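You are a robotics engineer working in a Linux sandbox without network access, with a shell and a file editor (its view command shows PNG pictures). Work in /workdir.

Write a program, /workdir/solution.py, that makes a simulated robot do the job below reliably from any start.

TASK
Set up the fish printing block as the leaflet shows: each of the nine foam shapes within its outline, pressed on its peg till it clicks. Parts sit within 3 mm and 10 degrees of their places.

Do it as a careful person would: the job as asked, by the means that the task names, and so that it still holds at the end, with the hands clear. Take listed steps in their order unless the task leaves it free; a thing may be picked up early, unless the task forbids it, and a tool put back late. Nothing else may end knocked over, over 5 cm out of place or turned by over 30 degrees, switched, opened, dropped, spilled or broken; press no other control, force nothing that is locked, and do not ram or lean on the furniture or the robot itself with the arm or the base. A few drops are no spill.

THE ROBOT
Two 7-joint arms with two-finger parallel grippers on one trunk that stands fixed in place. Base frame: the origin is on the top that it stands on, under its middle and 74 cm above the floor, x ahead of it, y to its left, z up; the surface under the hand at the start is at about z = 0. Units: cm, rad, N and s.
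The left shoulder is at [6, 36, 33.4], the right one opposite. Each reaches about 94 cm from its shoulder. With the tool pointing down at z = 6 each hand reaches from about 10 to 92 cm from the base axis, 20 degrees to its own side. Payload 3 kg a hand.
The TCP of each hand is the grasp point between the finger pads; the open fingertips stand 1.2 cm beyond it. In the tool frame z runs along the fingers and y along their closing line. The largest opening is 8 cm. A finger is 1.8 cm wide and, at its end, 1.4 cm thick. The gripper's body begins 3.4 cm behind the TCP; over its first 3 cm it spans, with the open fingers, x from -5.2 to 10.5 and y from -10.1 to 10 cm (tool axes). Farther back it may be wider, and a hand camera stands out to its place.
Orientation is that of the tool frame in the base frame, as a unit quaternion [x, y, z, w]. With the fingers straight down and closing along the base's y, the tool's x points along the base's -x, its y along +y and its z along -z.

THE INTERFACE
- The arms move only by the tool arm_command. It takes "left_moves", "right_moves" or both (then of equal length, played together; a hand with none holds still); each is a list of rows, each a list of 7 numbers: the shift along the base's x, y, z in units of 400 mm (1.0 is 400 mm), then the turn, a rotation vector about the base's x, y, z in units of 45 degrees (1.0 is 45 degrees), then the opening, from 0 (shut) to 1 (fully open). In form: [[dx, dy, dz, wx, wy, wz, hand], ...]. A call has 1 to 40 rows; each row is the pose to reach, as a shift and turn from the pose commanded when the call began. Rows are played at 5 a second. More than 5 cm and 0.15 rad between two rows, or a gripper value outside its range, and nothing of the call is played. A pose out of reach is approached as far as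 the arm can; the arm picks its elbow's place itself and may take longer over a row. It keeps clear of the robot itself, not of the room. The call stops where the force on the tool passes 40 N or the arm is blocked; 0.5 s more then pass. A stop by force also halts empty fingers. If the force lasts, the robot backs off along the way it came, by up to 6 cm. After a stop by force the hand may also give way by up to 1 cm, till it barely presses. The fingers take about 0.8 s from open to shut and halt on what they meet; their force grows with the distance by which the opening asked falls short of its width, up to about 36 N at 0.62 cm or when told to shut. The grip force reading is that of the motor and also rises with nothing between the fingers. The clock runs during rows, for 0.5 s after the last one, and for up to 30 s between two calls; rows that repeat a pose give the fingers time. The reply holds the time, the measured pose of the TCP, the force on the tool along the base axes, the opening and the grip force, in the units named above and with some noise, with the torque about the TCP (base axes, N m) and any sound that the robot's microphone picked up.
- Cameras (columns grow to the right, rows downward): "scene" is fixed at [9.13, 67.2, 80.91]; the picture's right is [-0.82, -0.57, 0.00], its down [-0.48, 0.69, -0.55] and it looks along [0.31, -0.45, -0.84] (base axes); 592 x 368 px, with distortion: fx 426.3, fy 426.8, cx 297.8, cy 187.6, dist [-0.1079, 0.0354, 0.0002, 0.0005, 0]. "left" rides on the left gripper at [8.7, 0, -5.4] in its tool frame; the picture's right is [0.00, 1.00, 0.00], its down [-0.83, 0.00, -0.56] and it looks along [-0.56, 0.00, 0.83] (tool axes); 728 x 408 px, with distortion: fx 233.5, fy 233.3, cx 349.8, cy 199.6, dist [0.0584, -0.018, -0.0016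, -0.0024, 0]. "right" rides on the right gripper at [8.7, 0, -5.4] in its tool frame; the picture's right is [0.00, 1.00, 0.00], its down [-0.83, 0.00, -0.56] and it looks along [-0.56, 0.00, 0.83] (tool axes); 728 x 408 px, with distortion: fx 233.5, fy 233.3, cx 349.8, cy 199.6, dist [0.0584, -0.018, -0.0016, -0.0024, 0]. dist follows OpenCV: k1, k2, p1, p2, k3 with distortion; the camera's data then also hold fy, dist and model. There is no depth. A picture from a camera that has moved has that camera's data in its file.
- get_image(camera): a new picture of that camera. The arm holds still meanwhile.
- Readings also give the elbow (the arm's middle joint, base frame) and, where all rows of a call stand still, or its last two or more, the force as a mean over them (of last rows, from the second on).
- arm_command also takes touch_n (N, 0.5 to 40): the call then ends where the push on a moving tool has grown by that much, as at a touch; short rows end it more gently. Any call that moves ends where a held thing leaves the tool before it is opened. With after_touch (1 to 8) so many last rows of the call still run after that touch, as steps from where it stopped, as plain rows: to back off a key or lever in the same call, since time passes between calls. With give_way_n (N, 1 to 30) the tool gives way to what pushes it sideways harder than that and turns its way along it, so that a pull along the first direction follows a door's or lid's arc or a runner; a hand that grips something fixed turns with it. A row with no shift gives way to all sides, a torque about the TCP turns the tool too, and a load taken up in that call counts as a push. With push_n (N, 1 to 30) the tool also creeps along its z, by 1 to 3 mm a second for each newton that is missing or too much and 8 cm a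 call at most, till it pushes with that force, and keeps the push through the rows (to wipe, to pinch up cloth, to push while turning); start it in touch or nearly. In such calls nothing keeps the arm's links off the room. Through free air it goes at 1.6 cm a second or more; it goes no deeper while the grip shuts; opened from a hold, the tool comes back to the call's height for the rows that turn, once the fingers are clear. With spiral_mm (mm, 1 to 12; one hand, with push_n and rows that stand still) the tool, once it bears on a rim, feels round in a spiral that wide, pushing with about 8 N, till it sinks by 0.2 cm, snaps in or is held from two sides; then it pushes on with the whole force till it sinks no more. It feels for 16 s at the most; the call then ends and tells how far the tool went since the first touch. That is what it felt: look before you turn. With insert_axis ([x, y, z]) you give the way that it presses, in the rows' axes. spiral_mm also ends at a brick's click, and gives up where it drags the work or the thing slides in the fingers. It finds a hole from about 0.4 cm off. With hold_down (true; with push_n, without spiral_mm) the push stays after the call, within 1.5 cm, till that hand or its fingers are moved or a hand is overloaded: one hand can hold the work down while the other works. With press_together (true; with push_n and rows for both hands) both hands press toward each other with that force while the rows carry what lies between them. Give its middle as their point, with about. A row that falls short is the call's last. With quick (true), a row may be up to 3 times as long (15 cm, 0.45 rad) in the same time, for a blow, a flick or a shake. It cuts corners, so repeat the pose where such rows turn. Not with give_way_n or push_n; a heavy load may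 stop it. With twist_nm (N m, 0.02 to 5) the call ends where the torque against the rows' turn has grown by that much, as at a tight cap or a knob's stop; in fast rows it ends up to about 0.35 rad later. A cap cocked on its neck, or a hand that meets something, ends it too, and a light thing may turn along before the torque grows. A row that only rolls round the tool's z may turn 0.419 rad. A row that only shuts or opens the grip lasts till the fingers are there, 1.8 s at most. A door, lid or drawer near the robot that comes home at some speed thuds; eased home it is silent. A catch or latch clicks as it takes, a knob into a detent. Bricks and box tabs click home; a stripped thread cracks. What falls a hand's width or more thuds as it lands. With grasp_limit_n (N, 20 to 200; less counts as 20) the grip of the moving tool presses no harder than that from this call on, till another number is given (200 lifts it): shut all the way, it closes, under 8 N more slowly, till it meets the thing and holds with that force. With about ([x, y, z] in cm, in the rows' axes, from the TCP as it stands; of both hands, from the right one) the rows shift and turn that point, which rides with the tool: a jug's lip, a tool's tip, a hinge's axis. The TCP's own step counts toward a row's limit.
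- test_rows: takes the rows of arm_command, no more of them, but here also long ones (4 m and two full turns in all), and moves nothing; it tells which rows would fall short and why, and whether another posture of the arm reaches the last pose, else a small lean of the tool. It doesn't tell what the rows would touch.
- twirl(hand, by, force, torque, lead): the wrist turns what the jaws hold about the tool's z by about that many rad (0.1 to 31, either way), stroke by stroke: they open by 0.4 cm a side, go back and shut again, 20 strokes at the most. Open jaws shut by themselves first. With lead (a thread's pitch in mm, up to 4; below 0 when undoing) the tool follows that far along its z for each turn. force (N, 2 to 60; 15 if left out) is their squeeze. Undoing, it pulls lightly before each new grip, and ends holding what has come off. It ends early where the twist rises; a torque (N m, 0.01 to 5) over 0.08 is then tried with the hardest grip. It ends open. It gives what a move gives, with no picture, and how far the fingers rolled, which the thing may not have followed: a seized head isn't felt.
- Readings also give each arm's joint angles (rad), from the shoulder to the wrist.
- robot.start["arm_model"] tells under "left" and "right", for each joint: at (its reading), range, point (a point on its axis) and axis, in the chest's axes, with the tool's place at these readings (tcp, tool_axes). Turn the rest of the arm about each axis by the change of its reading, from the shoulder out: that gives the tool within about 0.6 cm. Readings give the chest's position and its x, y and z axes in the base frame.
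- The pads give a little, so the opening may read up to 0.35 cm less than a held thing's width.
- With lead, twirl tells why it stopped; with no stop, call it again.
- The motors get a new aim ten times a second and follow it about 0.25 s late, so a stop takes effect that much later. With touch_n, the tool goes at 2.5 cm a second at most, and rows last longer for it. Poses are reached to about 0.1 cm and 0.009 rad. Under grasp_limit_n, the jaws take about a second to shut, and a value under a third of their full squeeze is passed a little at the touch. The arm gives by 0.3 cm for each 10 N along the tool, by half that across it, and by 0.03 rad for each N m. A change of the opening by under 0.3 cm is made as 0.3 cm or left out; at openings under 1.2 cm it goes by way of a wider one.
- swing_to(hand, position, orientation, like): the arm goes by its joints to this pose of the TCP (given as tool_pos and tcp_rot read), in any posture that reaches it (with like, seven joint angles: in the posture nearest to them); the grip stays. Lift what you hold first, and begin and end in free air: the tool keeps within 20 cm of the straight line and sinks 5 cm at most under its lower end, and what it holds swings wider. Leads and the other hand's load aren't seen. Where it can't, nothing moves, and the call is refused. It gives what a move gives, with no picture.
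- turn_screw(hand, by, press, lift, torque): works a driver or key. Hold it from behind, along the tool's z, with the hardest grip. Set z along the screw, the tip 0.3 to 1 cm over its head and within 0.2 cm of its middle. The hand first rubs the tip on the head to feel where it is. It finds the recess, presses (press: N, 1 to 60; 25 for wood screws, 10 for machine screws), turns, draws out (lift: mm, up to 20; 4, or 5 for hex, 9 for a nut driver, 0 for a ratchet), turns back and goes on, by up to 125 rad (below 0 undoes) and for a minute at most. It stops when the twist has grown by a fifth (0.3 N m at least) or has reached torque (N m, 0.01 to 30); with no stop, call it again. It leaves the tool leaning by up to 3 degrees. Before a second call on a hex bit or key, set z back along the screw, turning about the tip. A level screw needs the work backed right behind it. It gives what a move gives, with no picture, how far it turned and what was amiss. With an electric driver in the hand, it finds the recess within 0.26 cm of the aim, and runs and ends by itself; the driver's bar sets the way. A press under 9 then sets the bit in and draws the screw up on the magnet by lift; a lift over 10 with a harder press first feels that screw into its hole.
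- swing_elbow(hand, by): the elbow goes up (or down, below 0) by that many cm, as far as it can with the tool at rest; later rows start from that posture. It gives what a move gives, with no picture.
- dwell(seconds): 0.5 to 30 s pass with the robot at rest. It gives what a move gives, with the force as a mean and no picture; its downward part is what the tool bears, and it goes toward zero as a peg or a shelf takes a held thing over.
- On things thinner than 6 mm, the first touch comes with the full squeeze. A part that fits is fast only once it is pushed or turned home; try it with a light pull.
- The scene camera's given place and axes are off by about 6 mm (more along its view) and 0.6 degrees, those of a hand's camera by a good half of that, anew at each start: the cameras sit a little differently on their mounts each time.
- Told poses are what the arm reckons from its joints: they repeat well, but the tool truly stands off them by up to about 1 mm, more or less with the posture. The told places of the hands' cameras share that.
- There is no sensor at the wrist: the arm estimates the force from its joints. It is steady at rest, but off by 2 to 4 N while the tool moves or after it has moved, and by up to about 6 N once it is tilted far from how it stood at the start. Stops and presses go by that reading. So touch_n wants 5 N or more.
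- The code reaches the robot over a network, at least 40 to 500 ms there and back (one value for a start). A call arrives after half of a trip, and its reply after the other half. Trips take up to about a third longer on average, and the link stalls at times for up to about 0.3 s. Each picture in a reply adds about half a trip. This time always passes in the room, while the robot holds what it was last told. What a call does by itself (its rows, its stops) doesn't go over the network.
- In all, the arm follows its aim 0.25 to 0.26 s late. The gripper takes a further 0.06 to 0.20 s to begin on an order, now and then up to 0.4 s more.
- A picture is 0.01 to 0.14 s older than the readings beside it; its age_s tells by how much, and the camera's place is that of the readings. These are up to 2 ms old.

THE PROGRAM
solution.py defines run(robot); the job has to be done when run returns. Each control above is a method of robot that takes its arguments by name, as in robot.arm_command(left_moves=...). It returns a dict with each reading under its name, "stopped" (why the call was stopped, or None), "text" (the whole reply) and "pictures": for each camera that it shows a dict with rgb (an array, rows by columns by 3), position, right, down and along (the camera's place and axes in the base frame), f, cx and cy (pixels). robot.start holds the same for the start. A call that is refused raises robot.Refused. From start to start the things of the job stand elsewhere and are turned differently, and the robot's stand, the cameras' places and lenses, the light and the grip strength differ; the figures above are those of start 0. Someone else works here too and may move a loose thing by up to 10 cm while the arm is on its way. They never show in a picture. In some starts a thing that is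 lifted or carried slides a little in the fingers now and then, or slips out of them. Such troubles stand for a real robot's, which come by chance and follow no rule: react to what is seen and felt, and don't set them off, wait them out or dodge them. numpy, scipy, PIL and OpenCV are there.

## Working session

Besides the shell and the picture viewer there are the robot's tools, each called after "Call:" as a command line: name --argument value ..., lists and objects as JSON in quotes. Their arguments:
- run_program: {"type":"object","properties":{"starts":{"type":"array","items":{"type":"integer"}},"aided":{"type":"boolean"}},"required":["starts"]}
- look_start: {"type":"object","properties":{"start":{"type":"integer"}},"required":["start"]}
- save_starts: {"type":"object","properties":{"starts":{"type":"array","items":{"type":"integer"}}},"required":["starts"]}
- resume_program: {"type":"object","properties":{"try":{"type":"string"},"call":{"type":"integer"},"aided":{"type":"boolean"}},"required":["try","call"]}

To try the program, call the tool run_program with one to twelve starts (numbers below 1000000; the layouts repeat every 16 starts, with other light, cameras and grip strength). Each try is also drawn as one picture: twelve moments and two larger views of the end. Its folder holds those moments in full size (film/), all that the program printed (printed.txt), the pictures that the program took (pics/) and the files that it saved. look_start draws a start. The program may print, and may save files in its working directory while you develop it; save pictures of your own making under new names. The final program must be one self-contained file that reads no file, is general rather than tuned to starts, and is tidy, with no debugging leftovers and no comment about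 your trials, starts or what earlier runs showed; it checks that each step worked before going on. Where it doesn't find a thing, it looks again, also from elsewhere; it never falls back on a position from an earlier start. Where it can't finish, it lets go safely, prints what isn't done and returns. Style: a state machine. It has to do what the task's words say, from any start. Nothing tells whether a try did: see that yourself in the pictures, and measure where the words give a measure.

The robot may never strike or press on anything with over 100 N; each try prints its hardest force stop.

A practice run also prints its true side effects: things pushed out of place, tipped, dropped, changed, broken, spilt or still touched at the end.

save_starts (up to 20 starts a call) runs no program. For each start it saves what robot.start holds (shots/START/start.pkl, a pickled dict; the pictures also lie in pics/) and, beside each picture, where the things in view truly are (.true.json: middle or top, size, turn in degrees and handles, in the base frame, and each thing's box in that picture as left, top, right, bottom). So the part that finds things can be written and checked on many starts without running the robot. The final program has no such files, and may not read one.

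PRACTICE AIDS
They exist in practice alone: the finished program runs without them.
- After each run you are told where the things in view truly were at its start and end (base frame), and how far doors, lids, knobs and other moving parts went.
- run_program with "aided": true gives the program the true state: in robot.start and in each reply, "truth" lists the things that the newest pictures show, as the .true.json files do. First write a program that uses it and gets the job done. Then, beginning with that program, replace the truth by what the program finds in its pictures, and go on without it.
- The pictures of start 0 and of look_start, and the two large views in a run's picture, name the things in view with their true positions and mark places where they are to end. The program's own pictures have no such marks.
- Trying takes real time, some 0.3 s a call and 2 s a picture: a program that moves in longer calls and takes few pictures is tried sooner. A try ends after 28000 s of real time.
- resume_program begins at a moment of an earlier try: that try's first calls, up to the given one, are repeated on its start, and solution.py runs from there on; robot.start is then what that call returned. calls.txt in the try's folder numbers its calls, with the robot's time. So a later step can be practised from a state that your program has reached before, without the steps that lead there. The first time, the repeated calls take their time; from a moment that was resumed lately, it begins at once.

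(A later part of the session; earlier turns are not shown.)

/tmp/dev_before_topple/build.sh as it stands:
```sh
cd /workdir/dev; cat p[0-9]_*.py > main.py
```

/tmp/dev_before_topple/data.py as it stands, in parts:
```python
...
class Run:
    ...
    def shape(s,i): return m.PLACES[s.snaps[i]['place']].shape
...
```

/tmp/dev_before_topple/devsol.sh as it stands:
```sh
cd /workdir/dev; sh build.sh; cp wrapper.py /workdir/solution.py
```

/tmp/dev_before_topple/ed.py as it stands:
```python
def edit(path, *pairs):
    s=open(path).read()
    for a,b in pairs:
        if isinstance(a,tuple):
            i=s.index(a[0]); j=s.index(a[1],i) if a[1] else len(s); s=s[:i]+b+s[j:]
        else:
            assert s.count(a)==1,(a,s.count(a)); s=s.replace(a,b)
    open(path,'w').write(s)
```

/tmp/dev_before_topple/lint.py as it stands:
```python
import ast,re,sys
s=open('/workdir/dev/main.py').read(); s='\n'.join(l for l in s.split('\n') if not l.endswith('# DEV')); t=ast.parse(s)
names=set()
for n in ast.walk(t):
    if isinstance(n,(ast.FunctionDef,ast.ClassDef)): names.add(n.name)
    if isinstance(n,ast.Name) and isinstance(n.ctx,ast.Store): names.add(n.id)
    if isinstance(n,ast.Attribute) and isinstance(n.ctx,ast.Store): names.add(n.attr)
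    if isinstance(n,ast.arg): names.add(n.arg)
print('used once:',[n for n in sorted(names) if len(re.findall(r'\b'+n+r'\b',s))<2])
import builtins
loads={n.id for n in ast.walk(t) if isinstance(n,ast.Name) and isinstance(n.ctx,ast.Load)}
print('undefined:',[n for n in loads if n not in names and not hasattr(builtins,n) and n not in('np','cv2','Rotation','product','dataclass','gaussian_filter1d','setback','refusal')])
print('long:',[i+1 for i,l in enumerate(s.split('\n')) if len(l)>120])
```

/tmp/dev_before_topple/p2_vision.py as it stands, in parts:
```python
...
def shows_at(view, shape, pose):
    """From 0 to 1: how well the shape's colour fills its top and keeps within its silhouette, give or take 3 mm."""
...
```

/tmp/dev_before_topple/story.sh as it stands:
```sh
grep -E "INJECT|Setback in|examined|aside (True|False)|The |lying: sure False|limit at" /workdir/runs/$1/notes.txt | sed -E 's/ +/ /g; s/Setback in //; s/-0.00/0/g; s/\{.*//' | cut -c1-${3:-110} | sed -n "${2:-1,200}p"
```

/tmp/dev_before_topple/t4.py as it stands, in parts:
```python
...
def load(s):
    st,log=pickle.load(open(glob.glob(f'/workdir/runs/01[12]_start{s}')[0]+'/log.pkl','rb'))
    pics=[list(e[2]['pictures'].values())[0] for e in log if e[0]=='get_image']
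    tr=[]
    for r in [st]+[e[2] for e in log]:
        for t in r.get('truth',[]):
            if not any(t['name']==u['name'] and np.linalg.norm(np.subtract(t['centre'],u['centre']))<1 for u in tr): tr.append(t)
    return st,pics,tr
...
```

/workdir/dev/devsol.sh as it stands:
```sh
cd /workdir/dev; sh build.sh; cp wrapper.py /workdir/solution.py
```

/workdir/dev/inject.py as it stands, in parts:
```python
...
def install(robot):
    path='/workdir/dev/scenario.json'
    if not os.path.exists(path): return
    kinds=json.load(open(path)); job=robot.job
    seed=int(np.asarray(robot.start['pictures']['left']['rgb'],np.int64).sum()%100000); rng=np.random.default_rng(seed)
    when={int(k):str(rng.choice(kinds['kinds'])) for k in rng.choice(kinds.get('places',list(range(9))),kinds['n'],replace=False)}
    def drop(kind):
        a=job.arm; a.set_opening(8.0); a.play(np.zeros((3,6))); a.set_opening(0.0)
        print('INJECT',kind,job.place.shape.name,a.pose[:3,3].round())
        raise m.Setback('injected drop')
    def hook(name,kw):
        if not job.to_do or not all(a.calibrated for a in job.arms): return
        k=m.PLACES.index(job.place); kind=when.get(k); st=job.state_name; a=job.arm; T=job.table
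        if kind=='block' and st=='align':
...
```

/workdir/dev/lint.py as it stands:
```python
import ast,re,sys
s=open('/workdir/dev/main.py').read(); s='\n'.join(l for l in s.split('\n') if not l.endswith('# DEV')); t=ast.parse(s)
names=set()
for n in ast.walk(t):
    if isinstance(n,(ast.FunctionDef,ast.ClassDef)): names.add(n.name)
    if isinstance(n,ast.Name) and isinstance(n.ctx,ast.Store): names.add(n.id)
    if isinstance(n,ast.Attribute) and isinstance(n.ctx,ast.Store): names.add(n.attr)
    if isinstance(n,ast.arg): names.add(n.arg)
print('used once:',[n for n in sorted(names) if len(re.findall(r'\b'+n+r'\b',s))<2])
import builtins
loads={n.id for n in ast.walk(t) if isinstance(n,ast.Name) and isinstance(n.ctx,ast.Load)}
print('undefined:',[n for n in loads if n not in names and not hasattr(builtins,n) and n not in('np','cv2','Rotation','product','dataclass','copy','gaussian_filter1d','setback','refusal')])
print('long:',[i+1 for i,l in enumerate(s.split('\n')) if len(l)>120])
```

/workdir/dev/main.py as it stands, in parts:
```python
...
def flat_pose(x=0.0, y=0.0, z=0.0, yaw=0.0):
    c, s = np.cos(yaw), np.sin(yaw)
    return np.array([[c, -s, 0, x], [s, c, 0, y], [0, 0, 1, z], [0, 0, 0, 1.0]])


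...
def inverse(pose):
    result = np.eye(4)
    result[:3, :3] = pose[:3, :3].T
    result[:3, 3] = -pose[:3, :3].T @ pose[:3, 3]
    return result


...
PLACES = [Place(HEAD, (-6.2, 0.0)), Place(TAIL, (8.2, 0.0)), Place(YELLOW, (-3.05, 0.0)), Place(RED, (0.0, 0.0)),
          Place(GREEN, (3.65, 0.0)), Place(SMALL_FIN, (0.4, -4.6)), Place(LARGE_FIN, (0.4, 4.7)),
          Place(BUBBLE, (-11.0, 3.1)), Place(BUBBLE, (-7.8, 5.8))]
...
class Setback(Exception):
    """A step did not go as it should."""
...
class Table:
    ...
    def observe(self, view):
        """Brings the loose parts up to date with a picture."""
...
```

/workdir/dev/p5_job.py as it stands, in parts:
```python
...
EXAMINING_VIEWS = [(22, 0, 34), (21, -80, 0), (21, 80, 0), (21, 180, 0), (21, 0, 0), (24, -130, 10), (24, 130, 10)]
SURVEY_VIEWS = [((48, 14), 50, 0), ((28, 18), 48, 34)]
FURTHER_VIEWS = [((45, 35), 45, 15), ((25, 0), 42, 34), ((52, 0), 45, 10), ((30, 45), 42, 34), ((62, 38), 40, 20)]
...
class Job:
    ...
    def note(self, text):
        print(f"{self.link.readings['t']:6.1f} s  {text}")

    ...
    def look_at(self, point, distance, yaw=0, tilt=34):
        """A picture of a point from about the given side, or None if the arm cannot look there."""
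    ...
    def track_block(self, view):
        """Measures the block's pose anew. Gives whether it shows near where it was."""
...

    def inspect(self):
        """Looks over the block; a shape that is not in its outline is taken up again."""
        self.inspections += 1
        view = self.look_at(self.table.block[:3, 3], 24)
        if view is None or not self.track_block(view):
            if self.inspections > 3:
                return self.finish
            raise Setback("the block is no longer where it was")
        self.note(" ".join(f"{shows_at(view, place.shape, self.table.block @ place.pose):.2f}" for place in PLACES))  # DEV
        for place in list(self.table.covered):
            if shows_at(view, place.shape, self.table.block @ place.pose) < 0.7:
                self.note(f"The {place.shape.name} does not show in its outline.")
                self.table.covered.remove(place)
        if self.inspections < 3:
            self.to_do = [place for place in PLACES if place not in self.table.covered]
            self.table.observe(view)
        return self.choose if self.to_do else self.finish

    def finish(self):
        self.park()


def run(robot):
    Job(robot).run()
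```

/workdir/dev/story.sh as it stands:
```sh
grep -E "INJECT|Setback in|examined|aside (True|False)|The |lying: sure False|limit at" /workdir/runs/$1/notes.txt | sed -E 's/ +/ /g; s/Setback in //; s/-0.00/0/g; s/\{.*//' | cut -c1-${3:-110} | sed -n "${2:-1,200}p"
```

View /workdir/pics/a.png

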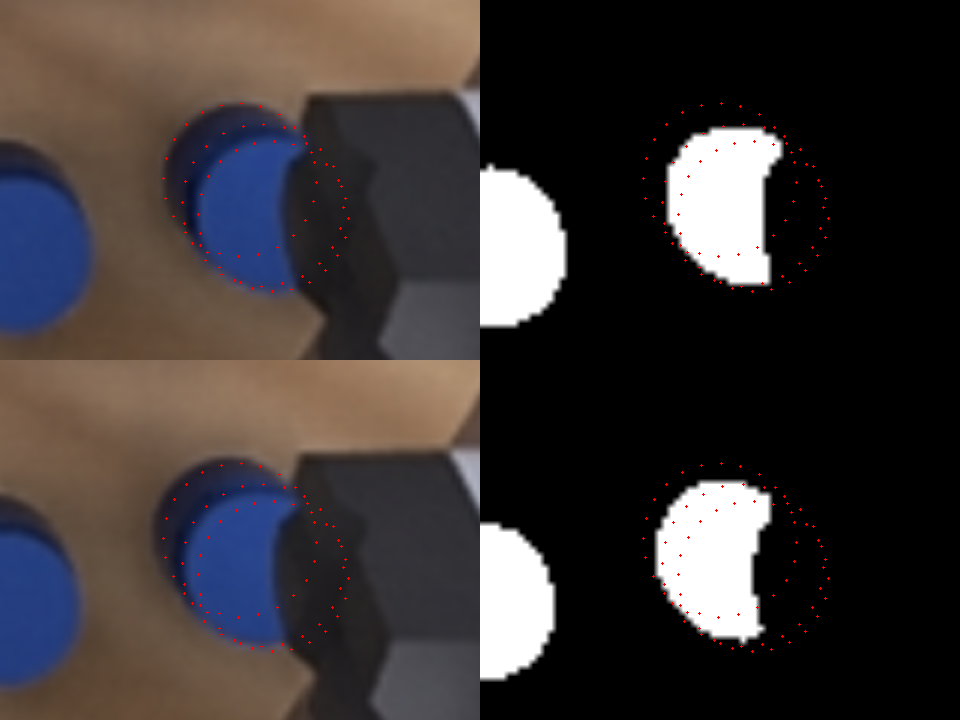

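```bash
cd /workdir/dev; cat > e.py <<'E'
from ed import edit
edit('p5_job.py',
('''SURVEY_VIEWS = [''','''INSPECTION_VIEWS = [(24, 0, 34), (24, 60, 34), (24, -60, 34)]
SURVEY_VIEWS = ['''),
(('''    def inspect(self):''','''    def finish(self):'''),
'''    def inspect(self):
        """Looks over the block, from more sides where a finger may hide a shape. A shape that is amiss is done again."""
        self.inspections += 1
        amiss, views = list(self.table.covered), []
        for viewpoint in INSPECTION_VIEWS:
            view = self.look_at(self.table.block[:3, 3], *viewpoint) if amiss else None
            if view and self.track_block(view):
                views.append(view)
                self.note(" ".join(f"{shows_at(view, place.shape, self.table.block @ place.pose):.2f}" for place in PLACES))  # DEV
                amiss = [place for place in amiss if shows_at(view, place.shape, self.table.block @ place.pose) < 0.7]
        if not views:
            if self.inspections > 3:
                self.note("The last look over the block has failed.")
                return self.finish
            raise Setback("the block is no longer where it was")
        for place in amiss:
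            self.note(f"The {place.shape.name} does not show in its outline.")
            self.table.covered.remove(place)
        if not amiss or self.inspections > 2:
            return self.finish
        self.to_do = amiss
        self.table.observe(views[-1])
        return self.choose

'''))
E
python e.py; sh build.sh; python lint.py; sed -n 1,140p p2_vision.py
```

```text
used once: []
undefined: []
long: [2031]

# ---------------------------------------------------------------------------------------------
# Seeing
# ---------------------------------------------------------------------------------------------

PLAIN_TINTS = [(0.0, 0.0), (0.0, -0.15), (0.08, -0.3), (-0.24, 0.22), (-0.33, 0.33), (0.0, 0.15), (0.12, -0.08)]
WORK_AREA = (0.0, 80.0, -70.0, 70.0)
PLAN_CELL = 0.4


class View:
    """A picture, with the pose of the tool and of the camera on it."""

    def __init__(self, picture, tool, mount, table_tint=None):
        self.rgb = np.asarray(picture["rgb"], np.float32)
        self.tool, self.pose = tool, tool @ mount
        self.focal = np.array([picture["f"], picture.get("fy", picture["f"])])
        self.centre = np.array([picture["cx"], picture["cy"]])
        self.distortion = np.array(picture.get("dist", np.zeros(5)), float)
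        self.size = np.array(self.rgb.shape[1::-1])
        self.grey = np.log(self.rgb[..., :2].mean(2) + 5)
        smooth = np.log(cv2.GaussianBlur(self.rgb, (0, 0), 0.7) + 3)
        self.tint = smooth[..., [0, 2]] - smooth[..., [1]]
        self.table_tint = self.measure_table_tint() if table_tint is None else table_tint
        self.tint -= np.float32(self.table_tint)
        tints = np.float32([shape.tint for shape in SHAPES] + PLAIN_TINTS)
        self.labels = (self.tint @ tints.T - (tints ** 2).sum(1) / 2).argmax(2)

    @property
    def eye(self):
        return self.pose[:3, 3]

    def project(self, points, pose=None):
        local = carry(inverse(self.pose if pose is None else pose), points)
        depth = np.maximum(local[..., 2], 0.2)
        x, y = local[..., 0] / depth, local[..., 1] / depth
        k1, k2, p1, p2, k3 = self.distortion
        r2 = np.minimum(x * x + y * y, 3.6)
        gain = 1 + r2 * (k1 + r2 * (k2 + r2 * k3))
        return np.stack([x * gain + 2 * p1 * x * y + p2 * (r2 + 2 * x * x),
                         y * gain + 2 * p2 * x * y + p1 * (r2 + 2 * y * y)], -1) * self.focal + self.centre

    def ray(self, pixel):
        matrix = np.array([[self.focal[0], 0, self.centre[0]], [0, self.focal[1], self.centre[1]], [0, 0, 1]])
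        x, y = cv2.undistortPoints(np.array([[pixel]], float), matrix, self.distortion).ravel()
        return unit(self.pose[:3, :3] @ (x, y, 1))

    def on_plane(self, pixel, z):
        ray = self.ray(pixel)
        return self.eye + ray * (z - self.eye[2]) / min(ray[2], -1e-3)

    def colour_of(self, shape):
        return np.uint8(self.labels == SHAPES.index(shape))

    def shows(self, pixels, border=3):
        return ((pixels >= border) & (pixels <= self.size - 1 - border)).all(-1)

    def scale_at(self, point):
        """Pixels for each cm at that point."""
        return self.focal[0] / max(carry(inverse(self.pose), point)[2], 1.0)

    @staticmethod
    def sample(image, pixels, method=cv2.INTER_LINEAR):
        grid = np.float32(pixels).reshape(len(pixels), -1, 2)
        values = cv2.remap(image, grid, None, method, borderMode=cv2.BORDER_REPLICATE)
        return values.reshape(pixels.shape[:-1] + image.shape[2:])

    def plan_of(self, image, z, cell):
        """The image redrawn over the work area at height z (rows along y, columns along x)."""
        x0, x1, y0, y1 = WORK_AREA
        grid = np.stack(np.meshgrid(np.arange(x0, x1, cell), np.arange(y0, y1, cell)), -1)
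        pixels = self.project(at_height(grid, z))
        return self.sample(image, pixels), self.shows(pixels)

    def measure_table_tint(self):
        tint, shown = self.plan_of(self.tint, 0.0, 1.0)
        tint = tint[shown]
        warmth = tint[:, 0] - tint[:, 1]
        return np.median(tint[warmth > 0.6 * np.percentile(warmth, 75)], axis=0)

    def profiles(self, image, pixels, normals, offsets):
        """The image along each normal, as a mean over three lines side by side."""
        sideways = normals[:, ::-1] * (1, -1)
        line = pixels[:, None] + offsets[None, :, None] * normals[:, None]
        return sum(self.sample(image, line + step * sideways[:, None], cv2.INTER_CUBIC) for step in (-1, 0, 1)) / 3

    def project_edges(self, points, tangents, outward):
        """Pixels of points on edges, with the edges' outward normals in the picture."""
        pixels = self.project(points)
        along = unit(self.project(points + 0.02 * tangents) - pixels)
        normals = along[:, ::-1] * (1, -1)
        signs = np.sign(((self.project(points + 0.02 * outward) - pixels) * normals).sum(1))
        return pixels, normals * np.where(signs == 0, 1, signs)[:, None]


PROFILE_STEP = 0.25


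def strongest(response, offsets, reach):
    """Offset and height of each row's peak within reach; the height is 0 where it has none."""
    inside = np.abs(offsets) <= reach + PROFILE_STEP
    response, offsets = response[:, inside], offsets[inside]
    best = response.argmax(1)
    index = np.clip(best, 1, len(offsets) - 2)
    before, peak, after = (response[np.arange(len(best)), index + k] for k in (-1, 0, 1))
    shift = np.clip(0.5 * (before - after) / np.minimum(before - 2 * peak + after, -1e-9), -1, 1)
    return offsets[index] + PROFILE_STEP * shift, np.where(best == index, peak, 0.0)


def profile_offsets(reach):
    return np.arange(-reach - 3.5, reach + 3.51, PROFILE_STEP)


def best_template(plan, inner, outers, yaws, span=WORK_AREA[:2]):
    """The score and the flat pose at which a plan is highest at the inner points against each set of outer ones."""
    first, last = (int((x - WORK_AREA[0]) / PLAN_CELL) for x in span)

    def means(points, yaw):
        cells = np.round(points @ flat_pose(yaw=yaw)[:2, :2].T / PLAN_CELL).astype(int)
        half = np.abs(cells).max(0)
        kernel = np.zeros(2 * half[::-1] + 1, np.float32)
        np.add.at(kernel, tuple((cells + half).T[::-1]), 1 / len(points))
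        return cv2.filter2D(np.float32(plan), -1, kernel, borderType=cv2.BORDER_REPLICATE)[:, first:last]

    best = (-np.inf, None)
    for yaw in yaws:
        against = np.array([means(outer, yaw) for outer in outers])
        _, score, _, (column, row) = cv2.minMaxLoc(means(inner, yaw) - (against.max(0) + against.mean(0)) / 2)
        if score > best[0]:
            x, y = WORK_AREA[0] + (first + column) * PLAN_CELL, WORK_AREA[2] + row * PLAN_CELL
            best = (score, flat_pose(x, y, 0, yaw))
    return best


def find_block(view):
    """The block's rough pose, but for a half turn: a rectangle more yellow than the table."""
    balanced = view.rgb * np.float32(np.exp([0.24 - view.table_tint[0], 0, -0.22 - view.table_tint[1]]))
    yellow = cv2.GaussianBlur(balanced[..., :2].mean(2) - balanced[..., 2], (0, 0), 1.0)
    plan, shown = view.plan_of(yellow, 0.0, 1.0)
    wood = np.clip(np.log(np.maximum(yellow, 1) / max(np.median(plan[shown]), 1)), -0.4, 0.9)
```

```bash
cd /workdir/dev; sed -i 's/"""Looks over the block, from more sides where a finger may hide a shape. A shape that is amiss is done again."""/"""Looks over the block, from more sides if a finger may hide a shape. What is amiss is done again."""/' p5_job.py; sh build.sh; python lint.py; cat > x5.py <<'E'
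from data import *
n=0
for d in sorted(glob.glob('/workdir/runs/0*')):
    try: start,log=pickle.load(open(d+'/log.pkl','rb'))
    except Exception: continue
    P={'printing block leaflet':[], 'printing block':[]}
    for i,(nm,k,r) in enumerate([(0,0,start)]+log):
        if isinstance(r,str): continue
        for t in r.get('truth',[]) or []:
            if t['name'] in P: P[t['name']].append((i,r.get('t'),*t['centre'][:2],t['yaw']))
    if not P['printing block leaflet']: continue
    n+=1
    for name,v in P.items():
        v=np.array(v,float); jumps=np.flatnonzero(np.linalg.norm(np.diff(v[:,2:4],axis=0),axis=1)>(0.3 if 'leaf' in name else 2))
        if len(jumps): print(d[14:],name[9:],[(int(v[j,1]),int(v[j+1,1]),(v[j+1,2:]-v[j,2:]).round(1).tolist()) for j in jumps][:3])
print(n)
E
python x5.py
```

```text
used once: []
undefined: []
long: []
013_start3 block [(237, 240, [2.1, 0.5, -1.0])]Traceback (most recent call last):
  File "/workdir/dev/x5.py", line 15, in <module>
    if len(jumps): print(d[14:],name[9:],[(int(v[j,1]),int(v[j+1,1]),(v[j+1,2:]-v[j,2:]).round(1).tolist()) for j in jumps][:3])
                                           ~~~^^^^^^^^
ValueError: cannot convert float NaN to integer
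```

```bash
cd /workdir/dev; sed -i "s/r.get('t')/r.get('t') or -1/" x5.py; python x5.py
```

```text
013_start3 block [(237, 240, [2.1, 0.5, -1.0])]
015_start5 block [(-1, 26, [-1.6, -9.7, -3.0])]
021_start53 block [(-1, 27, [-1.6, -1.8, 0.0]), (27, -1, [-2.3, -2.7, 0.0])]
026_start47 block [(59, 63, [-3.0, -4.6, 0.0]), (85, 89, [2.0, 3.8, 0.0])]
026_start49 block [(-1, 61, [-7.0, 1.4, 0.0]), (94, 96, [2.6, 0.1, 0.0])]
026_start53 block [(71, 76, [-6.7, 0.6, 0.0]), (106, 109, [2.9, -0.1, -1.0])]
027_start47 block [(53, 57, [-3.4, -3.3, 0.0]), (78, 81, [3.0, 0.0, 0.0])]
027_start49 block [(65, 69, [-4.4, -1.9, 0.0]), (93, 96, [2.8, 0.0, 0.0])]
027_start53 block [(71, 76, [-6.9, 0.7, 0.0]), (109, 112, [2.8, 0.0, 0.0])]
027_start55 block [(54, 59, [-5.0, -3.5, 0.0]), (84, 87, [1.9, 1.2, 0.0]), (114, 118, [4.3, -0.2, 3.0])]
027_start57 block [(63, 69, [-3.5, 7.3, -1.0]), (99, 102, [2.6, 0.0, 0.0])]
028_start71 block [(55, 58, [2.7, 0.0, 0.0])]
79
```

```bash
cd /workdir/dev; cat >> inject.py <<'E'
    def shifted(name,kind):
        state=getattr(job,name)
        def f():
            k=m.PLACES.index(job.place)
            if when.get(k)==kind:
                del when[k]; d=rng.uniform(1,8); t=rng.uniform(0,6.3); B=job.table.block
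                N=m.flat_pose(d*np.cos(t),d*np.sin(t))@B@m.flat_pose(yaw=rng.uniform(-.1,.1))
                job.goal=N@m.inverse(B)@job.goal; job.table.block=N; print('INJECT',kind,job.place.shape.name,round(d,1))
            return state()
        f.__name__=name; setattr(job,name,f)
    shifted('lower','late'); shifted('press','later')
E
echo '{"kinds":["late","late","late","later"],"n":3,"places":[0,0,0,1,2,4,6,7]}' > scenario.json; sed -i "s/when={int(k):str(rng.choice(kinds\['kinds'\])) for k in rng.choice(kinds.get('places',list(range(9))),kinds\['n'\],replace=False)}/when={int(k):str(rng.choice(kinds['kinds'])) for k in rng.choice(kinds.get('places',list(range(9))),kinds['n'],replace=False)}/" inject.py; sh devsol.sh; cat rec.py | head -60
```

```text
import pickle, copy, numpy as np
class Rec:
    """Wraps the robot, records everything."""
    def __init__(s, robot, verbose=False):
        s.r = robot; s.start = robot.start; s.Refused = robot.Refused; s.log = []; s.verbose = verbose; s.job = None; s.snaps = {}; s.hook = None
    def snap(s, side):
        J = s.job
        if J is None: return None
        import main as m
        a = next(a for a in J.arms if a.side == side); T = J.table
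        return copy.deepcopy(dict(state=getattr(J, 'state_name', ''), side=side, tool=a.pose, joints=a.joints, opening=a.opening, mount=a.mount, tint=a.table_tint, level=a.level, held=J.held, goal=J.goal,
            block=T.block, leaflet=T.leaflet, covered=[m.PLACES.index(p) for p in T.covered], place=m.PLACES.index(J.to_do[0]) if J.to_do else None,
            loose=[(m.SHAPES.index(p.shape), p.pose, p.sure) for p in T.loose], t=J.link.readings['t']))
    def __getattr__(s, name):
        def f(**kw):
            if s.hook: s.hook(name, kw)
            try: r = getattr(s.r, name)(**kw)
            except s.Refused as e:
                print('   REFUSED', name, e); s.log.append((name, kw, str(e))); raise
            s.log.append((name, kw, r)); i = len(s.log) - 1
            if name == 'get_image':
                if kw['camera'] != 'scene': s.snaps[i] = s.snap(kw['camera'])
                print('   pic', i)
            elif name != 'test_rows':
                h = kw.get('hand') or ('left' if 'left_moves' in kw else 'right')
                extra = {k: (v[:70] if isinstance(v, str) else v) for k, v in r.items() if k not in s.start and 'allow' not in k and 'mean force' not in k and k != 'stops so far'}
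                if s.verbose or extra: print('  ', i, name[:5], h[0], 't', r['t'], r[h + '_tool_pos'], 'F', r[h + '_ft_force'], 'op', r[h + '_opening'], r[h + '_grip_force'], extra or '')
            return r
        return f
    def save(s):
        pickle.dump((s.start, s.log), open('log.pkl', 'wb')); pickle.dump(s.snaps, open('snaps.pkl', 'wb'))
```

Call:
run_program --starts '[72,73,74,75,76,78]' --aided true

```text
start 72: the program ran to its end; ended at 614 s after 441 calls; force stops 0; side effects: none; picture: runs/029_start72/film.png
truly, at the start (base frame, cm): printing block middle [34.5, -7.0, 1.7], turned -97.0 degrees; fish head middle [51.6, -29.5, 0.9], turned 2.0 degrees; yellow stripe middle [47.0, 30.0, 0.9], turned -7.0 degrees; red stripe middle [40.9, -40.1, 0.9], turned -24.0 degrees; green stripe middle [36.1, 23.8, 0.9], turned 32.0 degrees; fish tail middle [49.2, -1.4, 0.9], turned 106.0 degrees; large fin middle [49.1, -51.3, 0.9], turned -102.0 degrees; small fin middle [16.2, -5.5, 0.9], turned 92.0 degrees; bubble middle [47.4, -36.7, 0.9], turned -138.0 degrees; bubble middle [31.0, -30.0, 0.9], turned 38.0 degrees; printing block leaflet middle [66.8, -7.4, 13.3], turned -89.0 degrees
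truly, at the end (base frame, cm): printing block middle [34.4, -6.7, 1.7], turned -96.0 degrees; fish head middle [35.1, -0.1, 3.5], turned -97.0 degrees; yellow stripe middle [34.7, -3.7, 3.5], turned -96.0 degrees; red stripe middle [34.4, -6.7, 3.5], turned -96.0 degrees; green stripe middle [34.0, -10.3, 3.5], turned -96.0 degrees; fish tail middle [33.5, -14.9, 3.5], turned -96.0 degrees; large fin middle [39.0, -7.6, 3.5], turned -97.0 degrees; small fin middle [29.8, -6.6, 3.5], turned -96.0 degrees; bubble middle [41.0, 0.4, 3.5], turned -75.0 degrees; bubble middle [38.7, 3.9, 3.5], turned 62.0 degrees
INJECT late tail 6.6
 112.4 s check_seat: the block is no longer where it was
INJECT late yellow stripe 5.6
 183.7 s lower: the arm fell short
 270.0 s The block is no longer where it was.
INJECT later large fin 7.8
 494.1 s press: the part has not clicked home
 614.2 s All nine shapes are pressed home.

start 73: the program ran to its end; ended at 621 s after 392 calls; force stops 1, the hardest at 40 N; side effects: none; picture: runs/029_start73/film.png
truly, at the start (base frame, cm): printing block middle [26.4, -13.1, 1.7], turned -13.0 degrees; fish head middle [48.8, -6.5, 0.9], turned -48.0 degrees; yellow stripe middle [40.0, 15.8, 0.9], turned -145.0 degrees; red stripe middle [25.5, -28.9, 0.9], turned 51.0 degrees; green stripe middle [32.8, 6.4, 0.9], turned -153.0 degrees; large fin middle [46.0, -35.6, 0.9], turned 145.0 degrees; small fin middle [49.9, 12.6, 0.9], turned 103.0 degrees; bubble middle [28.8, -37.6, 0.9], turned -80.0 degrees; bubble middle [28.0, -45.7, 0.9], turned 172.0 degrees; printing block leaflet middle [66.4, -15.2, 13.3], turned -93.0 degrees
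truly, at the end (base frame, cm): printing block middle [26.4, -13.2, 1.7], turned -13.0 degrees; fish head middle [19.9, -11.6, 3.5], turned -12.0 degrees; yellow stripe middle [23.4, -12.5, 3.5], turned -13.0 degrees; red stripe middle [26.4, -13.2, 3.5], turned -12.0 degrees; green stripe middle [30.0, -14.0, 3.5], turned -13.0 degrees; fish tail middle [34.4, -15.0, 3.5], turned -13.0 degrees; large fin middle [27.9, -8.7, 3.5], turned 167.0 degrees; small fin middle [25.7, -17.7, 3.5], turned 166.0 degrees; bubble middle [16.4, -7.6, 3.5], turned -93.0 degrees; bubble middle [20.1, -5.7, 3.5], turned -101.0 degrees
INJECT late head 5.2
 84.2 s check_seat: the block is no longer where it was
 158.7 s grasp: the fingers shut to 0.0 cm, not 4.2
INJECT late tail 3.4
 192.3 s check_seat: the block is no longer where it was
INJECT late yellow stripe 7.8
 288.8 s The block is no longer where it was.
 620.9 s All nine shapes are pressed home.

start 74: the program ran to its end; ended at 1108 s after 652 calls; force stops 0; side effects: none; picture: runs/029_start74/film.png
truly, at the start (base frame, cm): printing block middle [34.2, -5.9, 1.7], turned -26.0 degrees; fish head middle [35.2, -31.1, 0.9], turned 166.0 degrees; yellow stripe middle [18.7, 24.9, 0.9], turned -96.0 degrees; red stripe middle [33.7, -47.3, 0.9], turned -141.0 degrees; green stripe middle [33.0, 39.2, 0.9], turned -31.0 degrees; fish tail middle [37.3, 14.5, 0.9], turned 35.0 degrees; large fin middle [22.6, -27.1, 0.9], turned 98.0 degrees; small fin middle [10.7, -6.6, 0.9], turned -44.0 degrees; bubble middle [40.9, -23.1, 0.9], turned -127.0 degrees; bubble middle [11.4, -19.5, 0.9], turned -54.0 degrees; printing block leaflet middle [62.3, -1.8, 13.3], turned -89.0 degrees
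truly, at the end (base frame, cm): printing block middle [34.0, -6.2, 1.7], turned -27.0 degrees; fish head middle [28.1, -3.2, 3.5], turned -26.0 degrees; yellow stripe middle [31.3, -4.9, 3.5], turned -27.0 degrees; red stripe middle [34.0, -6.2, 3.5], turned 153.0 degrees; green stripe middle [37.3, -7.9, 3.5], turned -27.0 degrees; fish tail middle [41.3, -10.0, 3.5], turned -28.0 degrees; large fin middle [36.6, -2.2, 3.5], turned -27.0 degrees; small fin middle [32.3, -10.5, 3.5], turned -27.0 degrees; bubble middle [25.7, 1.5, 3.5], turned -133.0 degrees; bubble middle [29.8, 2.5, 3.5], turned 0.0 degrees
 67.7 s carry: stopped in row 5 (left hand): the held thing left the tool; the comman
 78.4 s The head is no longer where it was.
 115.1 s carry: stopped in row 2 (right hand): the held thing left the tool; the comm
 176.8 s carry: stopped (left hand): the held thing left the tool; the commanded pose
INJECT late head 6.3
 276.4 s The block is no longer where it was.
.. 17 lines
 850.8 s check_seat: the block is no longer where it was
 900.0 s grasp: the fingers shut to 0.0 cm, not 6.4
1108.0 s All nine shapes are pressed home.

start 75: the program ran to its end; ended at 736 s after 435 calls; force stops 0; side effects: none; picture: runs/029_start75/film.png
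truly, at the start (base frame, cm): printing block middle [35.5, -14.7, 1.7], turned -89.0 degrees; fish head middle [50.6, -12.6, 0.9], turned -56.0 degrees; yellow stripe middle [25.9, 25.1, 0.9], turned 17.0 degrees; red stripe middle [37.1, -44.1, 0.9], turned 167.0 degrees; green stripe middle [35.3, 8.0, 0.9], turned 131.0 degrees; fish tail middle [50.9, 26.9, 0.9], turned -179.0 degrees; large fin middle [49.6, -52.7, 0.9], turned -44.0 degrees; small fin middle [22.6, -1.9, 0.9], turned 174.0 degrees; bubble middle [17.4, -10.3, 0.9], turned 84.0 degrees; bubble middle [34.6, -32.4, 0.9], turned 80.0 degrees; printing block leaflet middle [65.2, -6.4, 13.3], turned -88.0 degrees
truly, at the end (base frame, cm): printing block middle [35.6, -14.8, 1.7], turned -89.0 degrees; fish head middle [35.5, -8.1, 3.5], turned -89.0 degrees; yellow stripe middle [35.5, -11.7, 3.5], turned -89.0 degrees; red stripe middle [35.6, -14.8, 3.5], turned 91.0 degrees; green stripe middle [35.6, -18.4, 3.5], turned -89.0 degrees; fish tail middle [35.7, -23.0, 3.5], turned -89.0 degrees; large fin middle [40.3, -15.1, 3.5], turned 91.0 degrees; small fin middle [31.0, -15.2, 3.5], turned -89.0 degrees; bubble middle [41.3, -6.9, 3.5], turned 138.0 degrees; bubble middle [38.5, -3.7, 3.5], turned -80.0 degrees
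INJECT late head 6.7
 108.3 s The block is no longer where it was.
 307.1 s carry: stopped (right hand): the held thing left the tool; the commanded pos
INJECT later green stripe 5.4
 408.8 s press: the part has not clicked home
INJECT late bubble 6.7
 571.1 s check_seat: the block is no longer where it was
 635.2 s carry: stopped (right hand): the held thing left the tool; the commanded pos
 736.1 s All nine shapes are pressed home.

start 76: the program ran to its end; ended at 498 s after 330 calls; force stops 1, the hardest at 41 N; side effects: none; picture: runs/029_start76/film.png
truly, at the start (base frame, cm): printing block middle [29.8, -4.5, 1.7], turned 135.0 degrees; fish head middle [41.2, -34.3, 0.9], turned 78.0 degrees; yellow stripe middle [55.5, 20.6, 0.9], turned 177.0 degrees; red stripe middle [36.5, -26.7, 0.9], turned -103.0 degrees; green stripe middle [37.8, 31.0, 0.9], turned 151.0 degrees; fish tail middle [43.5, 19.4, 0.9], turned -126.0 degrees; large fin middle [24.4, -28.7, 0.9], turned 86.0 degrees; small fin middle [33.8, 20.2, 0.9], turned 107.0 degrees; bubble middle [54.0, -14.1, 0.9], turned 17.0 degrees; bubble middle [32.3, -33.9, 0.9], turned 86.0 degrees; printing block leaflet middle [67.7, -6.1, 13.3], turned -92.0 degrees
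truly, at the end (base frame, cm): printing block middle [29.8, -4.5, 1.7], turned 135.0 degrees; fish head middle [34.5, -9.2, 3.5], turned 137.0 degrees; yellow stripe middle [32.0, -6.7, 3.5], turned 135.0 degrees; red stripe middle [29.8, -4.5, 3.5], turned -45.0 degrees; green stripe middle [27.3, -1.9, 3.5], turned 133.0 degrees; fish tail middle [24.1, 1.3, 3.5], turned 135.0 degrees; large fin middle [26.2, -7.6, 3.5], turned 135.0 degrees; small fin middle [32.8, -1.0, 3.5], turned 134.0 degrees; bubble middle [31.2, -14.2, 3.5], turned -10.0 degrees; bubble middle [35.4, -14.5, 3.5], turned 100.0 degrees
INJECT late head 1.9
 79.0 s check_seat: the block is no longer where it was
INJECT later tail 7.4
 182.2 s press: the part has not clicked home
INJECT late large fin 2.5
 498.1 s All nine shapes are pressed home.

start 78: the program ran to its end; ended at 443 s after 349 calls; force stops 0; side effects: none; picture: runs/029_start78/film.png
truly, at the start (base frame, cm): printing block middle [39.9, 9.9, 1.7], turned 179.0 degrees; fish head middle [45.2, -32.5, 0.9], turned 146.0 degrees; yellow stripe middle [41.1, 42.2, 0.9], turned -71.0 degrees; red stripe middle [40.4, -6.3, 0.9], turned -149.0 degrees; green stripe middle [45.7, 27.6, 0.9], turned 147.0 degrees; fish tail middle [35.3, 30.7, 0.9], turned 157.0 degrees; large fin middle [29.9, -5.6, 0.9], turned -147.0 degrees; small fin middle [15.9, 19.4, 0.9], turned 53.0 degrees; bubble middle [36.1, -19.4, 0.9], turned -127.0 degrees; bubble middle [23.6, -12.9, 0.9], turned -138.0 degrees; printing block leaflet middle [66.8, 10.9, 13.3], turned -92.0 degrees
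truly, at the end (base frame, cm): printing block middle [39.9, 9.9, 1.7], turned 179.0 degrees; fish head middle [46.6, 9.8, 3.5], turned 179.0 degrees; yellow stripe middle [43.0, 9.9, 3.5], turned 178.0 degrees; red stripe middle [39.9, 9.9, 3.5], turned 178.0 degrees; green stripe middle [36.3, 10.0, 3.5], turned 179.0 degrees; fish tail middle [31.7, 10.1, 3.5], turned 178.0 degrees; large fin middle [39.4, 5.2, 3.5], turned 179.0 degrees; small fin middle [39.6, 14.5, 3.5], turned -1.0 degrees; bubble middle [50.8, 6.6, 3.5], turned -89.0 degrees; bubble middle [47.6, 3.9, 3.5], turned -104.0 degrees
INJECT late head 6.0
 75.0 s check_seat: the block is no longer where it was
 141.7 s grasp: the fingers shut to 0.0 cm, not 4.2
INJECT late green stripe 4.9
 265.3 s The block is no longer where it was.
 442.9 s All nine shapes are pressed home.
```

```bash
cd /workdir/dev; for d in ../runs/02[789]_*; do echo -n "$(basename $d) snaps $(grep -c "'heard': '.*snap" $d/notes.txt) noclick $(grep "pressed:" $d/notes.txt | grep -vc "pressed: snap"); "; done; echo; grep -h "pressed:" ../runs/02[789]_*/notes.txt | grep -v "pressed: snap"; cat v4.py | head -30; sh story.sh 029_start74 1,70 120
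```

```text
027_start47 snaps 9 noclick 0; 027_start49 snaps 9 noclick 0; 027_start53 snaps 9 noclick 0; 027_start55 snaps 9 noclick 0; 027_start56 snaps 4 noclick 0; 027_start57 snaps 9 noclick 0; 028_start60 snaps 9 noclick 0; 028_start61 snaps 9 noclick 0; 028_start62 snaps 9 noclick 0; 028_start63 snaps 9 noclick 0; 028_start64 snaps 9 noclick 0; 028_start65 snaps 9 noclick 0; 028_start66 snaps 9 noclick 0; 028_start67 snaps 9 noclick 0; 028_start68 snaps 9 noclick 2; 028_start69 snaps 9 noclick 0; 028_start70 snaps 9 noclick 0; 028_start71 snaps 9 noclick 0; 029_start72 snaps 9 noclick 1; 029_start73 snaps 9 noclick 0; 029_start74 snaps 9 noclick 0; 029_start75 snaps 9 noclick 1; 029_start76 snaps 9 noclick 1; 029_start78 snaps 9 noclick 0; 
 527.4 s  pressed: None push 37.4 height 0.00
 567.6 s  pressed: None push 32.4 height -0.00
 491.5 s  pressed: None push -2.1 height -0.63
 405.8 s  pressed: None push 31.1 height 0.01
 179.1 s  pressed: None push 0.8 height -0.65
from data import *
rows=[]
for d in sorted(glob.glob('/workdir/runs/01[679]*/log.pkl')):
    s,l=pickle.load(open(d,'rb'))
    for i,(n,k,r) in enumerate(l):
        if n!='arm_command' or isinstance(r,str): continue
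        h='left' if 'left_moves' in k else 'right'
        hard='limit at 40' in (r['stopped'] or '')
        if r.get('heard')=='snap' or hard:
            p=l[i-1][2]
            rows.append((r[h+'_joint angles'][5],hard))
            if hard: print(d[14:25],i,h,len(k[h+'_moves']),np.array(r[h+'_joint angles']),p[h+'_ft_force'],p[h+'_tool_pos'][2],r[h+'_tool_pos'][2],r.get('heard'),r[h+'_opening'])
rows=np.array(rows)
for a,b in ((-1,0.3),(.3,.4),(.4,.5),(.5,.6),(.6,.8),(.8,3)):
    k=(rows[:,0]>=a)&(rows[:,0]<b); print(a,b,k.sum(),rows[k,1].sum())
 47.1 s head: left aside False at [ 35.1 -30.9 0.1] grip 0.5 leans 0 0
 67.7 s carry: stopped in row 5 (left hand): the held thing left the tool; the commanded pose is now the measured one
 73.5 s head: left aside False at [ 39. -32.8 0.1] grip 0.0 leans 0 0.00
 78.4 s The head is no longer where it was.
 78.4 s head: left aside False at [ 28.1 -28.2 0.1] grip 0.5 leans 0 0.00
 82.5 s lying: sure False share 0.75 socket 1.00
 98.4 s examined: views 4 share 0.71 at [ 28.19 -28.1 0.84] tilt 178 low -0.07
 98.4 s head: right aside True at [ 28.1 -28.1 1.8] grip 8.8 leans -0.90 0.35
 115.1 s carry: stopped in row 2 (right hand): the held thing left the tool; the commanded pose is now the measured one
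 129.5 s head: left aside False at [ 26.4 -28.6 0.1] grip 0.5 leans 0 0
 141.6 s lying: sure False share 0.78 socket 1.00
 163.1 s examined: views 4 share 0.67 at [ 26.53 -28.64 0.84] tilt 177 low -0.11
 163.1 s head: left aside True at [ 26.5 -28.7 1.8] grip 9.1 leans 0.35 -0.90
 176.8 s carry: stopped (left hand): the held thing left the tool; the commanded pose is now the measured one
 210.9 s examined: views 4 share 0.69 at [ 46.64 -15.5 1.46] tilt 89 low 0.05
 210.9 s head: left aside False at [ 47.3 -16. 1.4] grip 0.0 leans 0 9.00
 234.0 s head: left aside True at [ 47.9 -16.4 0.1] grip 1.7 leans 0 0
 253.0 s head: left aside False at [ 37.7 -33.3 0.1] grip 0.0 leans 0 0
INJECT late head 6.3
 276.4 s The block is no longer where it was.
 299.8 s head: right aside False at [41.5 30.2 0.1] grip 0.0 leans 0.00 0
 338.8 s tail: right aside False at [37.2 14.5 0.1] grip 0.0 leans 0 0
 371.8 s yellow stripe: right aside False at [18.8 24.6 0.1] grip 0.0 leans 0 0
 376.6 s grasp: the arm fell short
 387.4 s yellow stripe: right aside False at [18.4 25.1 0.1] grip 0.0 leans 0 0
 396.3 s grasp: the arm fell short
 414.5 s yellow stripe: right aside True at [18.5 24.9 0.1] grip 0.5 leans 0 0
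 434.7 s yellow stripe: right aside False at [35. 15. 0.1] grip 0.0 leans 0.00 0
 470.8 s red stripe: right aside True at [ 34.1 -47.1 0.1] grip 1.2 leans -0.30 -0.30
 496.5 s red stripe: right aside False at [37.9 12.1 0.1] grip 0.0 leans 0.00 0
 529.3 s green stripe: right aside True at [32.7 39.1 0.1] grip 0.5 leans 0 0
 543.7 s grasp: the fingers shut to 0.0 cm, not 3.9
 563.2 s green stripe: right aside False at [27.8 33.4 0.1] grip 0.0 leans 0 0
INJECT late green stripe 4.2
 587.2 s check_seat: the block is no longer where it was
 613.9 s examined: views 4 share 0.91 at [40.16 -5.12 4.31] tilt 31 low 2.62
 613.9 s green stripe: left aside True at [40.6 -5.5 3.7] grip 2.7 leans 0.00 -0.55
 636.2 s carry: stopped in row 2 (left hand): the held thing left the tool; the commanded pose is now the measured one
 643.6 s green stripe: left aside False at [38.4 12.4 0.1] grip 0.0 leans 0 0
 648.1 s The green stripe is no longer where it was.
 666.9 s examined: views 4 share 0.70 at [38.6 -1.86 4.64] tilt 91 low 2.54
 666.9 s green stripe: left aside True at [37.8 -1.6 4.5] grip 4.1 leans 0.00 0
 705.0 s examined: views 4 share 0.84 at [37.9 11.99 2.07] tilt 91 low -0.07
 705.0 s green stripe: right aside False at [37.3 11.4 2. ] grip 0.0 leans 0 9.00
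 727.4 s green stripe: right aside False at [36.5 10.8 0.1] grip 0.0 leans 0 0
 761.4 s small fin: left aside True at [10.8 -6.8 0.1] grip 1.9 leans 0.35 0.35
 791.7 s small fin: left aside False at [35. 15.1 0.1] grip 0.0 leans 0 0
 828.8 s large fin: left aside False at [ 22.3 -27.4 0.1] grip 0.0 leans 0 0
INJECT late large fin 6.2
 850.8 s check_seat: the block is no longer where it was
 881.5 s examined: views 4 share 0.74 at [36.26 6.48 0.77] tilt 179 low -0.10
 881.5 s large fin: right aside True at [36.3 6.5 1.8] grip 11.2 leans 0.35 -0.90
 900.0 s grasp: the fingers shut to 0.0 cm, not 6.4
 935.5 s examined: views 4 share 0.71 at [41.83 2.05 0.91] tilt 179 low 0.04
 935.5 s large fin: right aside True at [41.8 2.1 1.8] grip 12.0 leans 0.35 -0.90
 983.0 s examined: views 4 share 0.78 at [38.74 12.5 0.95] tilt 3 low 0.04
 983.0 s large fin: right aside False at [38.7 12.5 0.1] grip 0.0 leans 0.00 0
1019.5 s bubble: left aside False at [ 41. -22.9 0.1] grip 0.0 leans 0 0
1060.4 s bubble: left aside False at [ 11.7 -19.7 0.1] grip 0.0 leans 0 0
```

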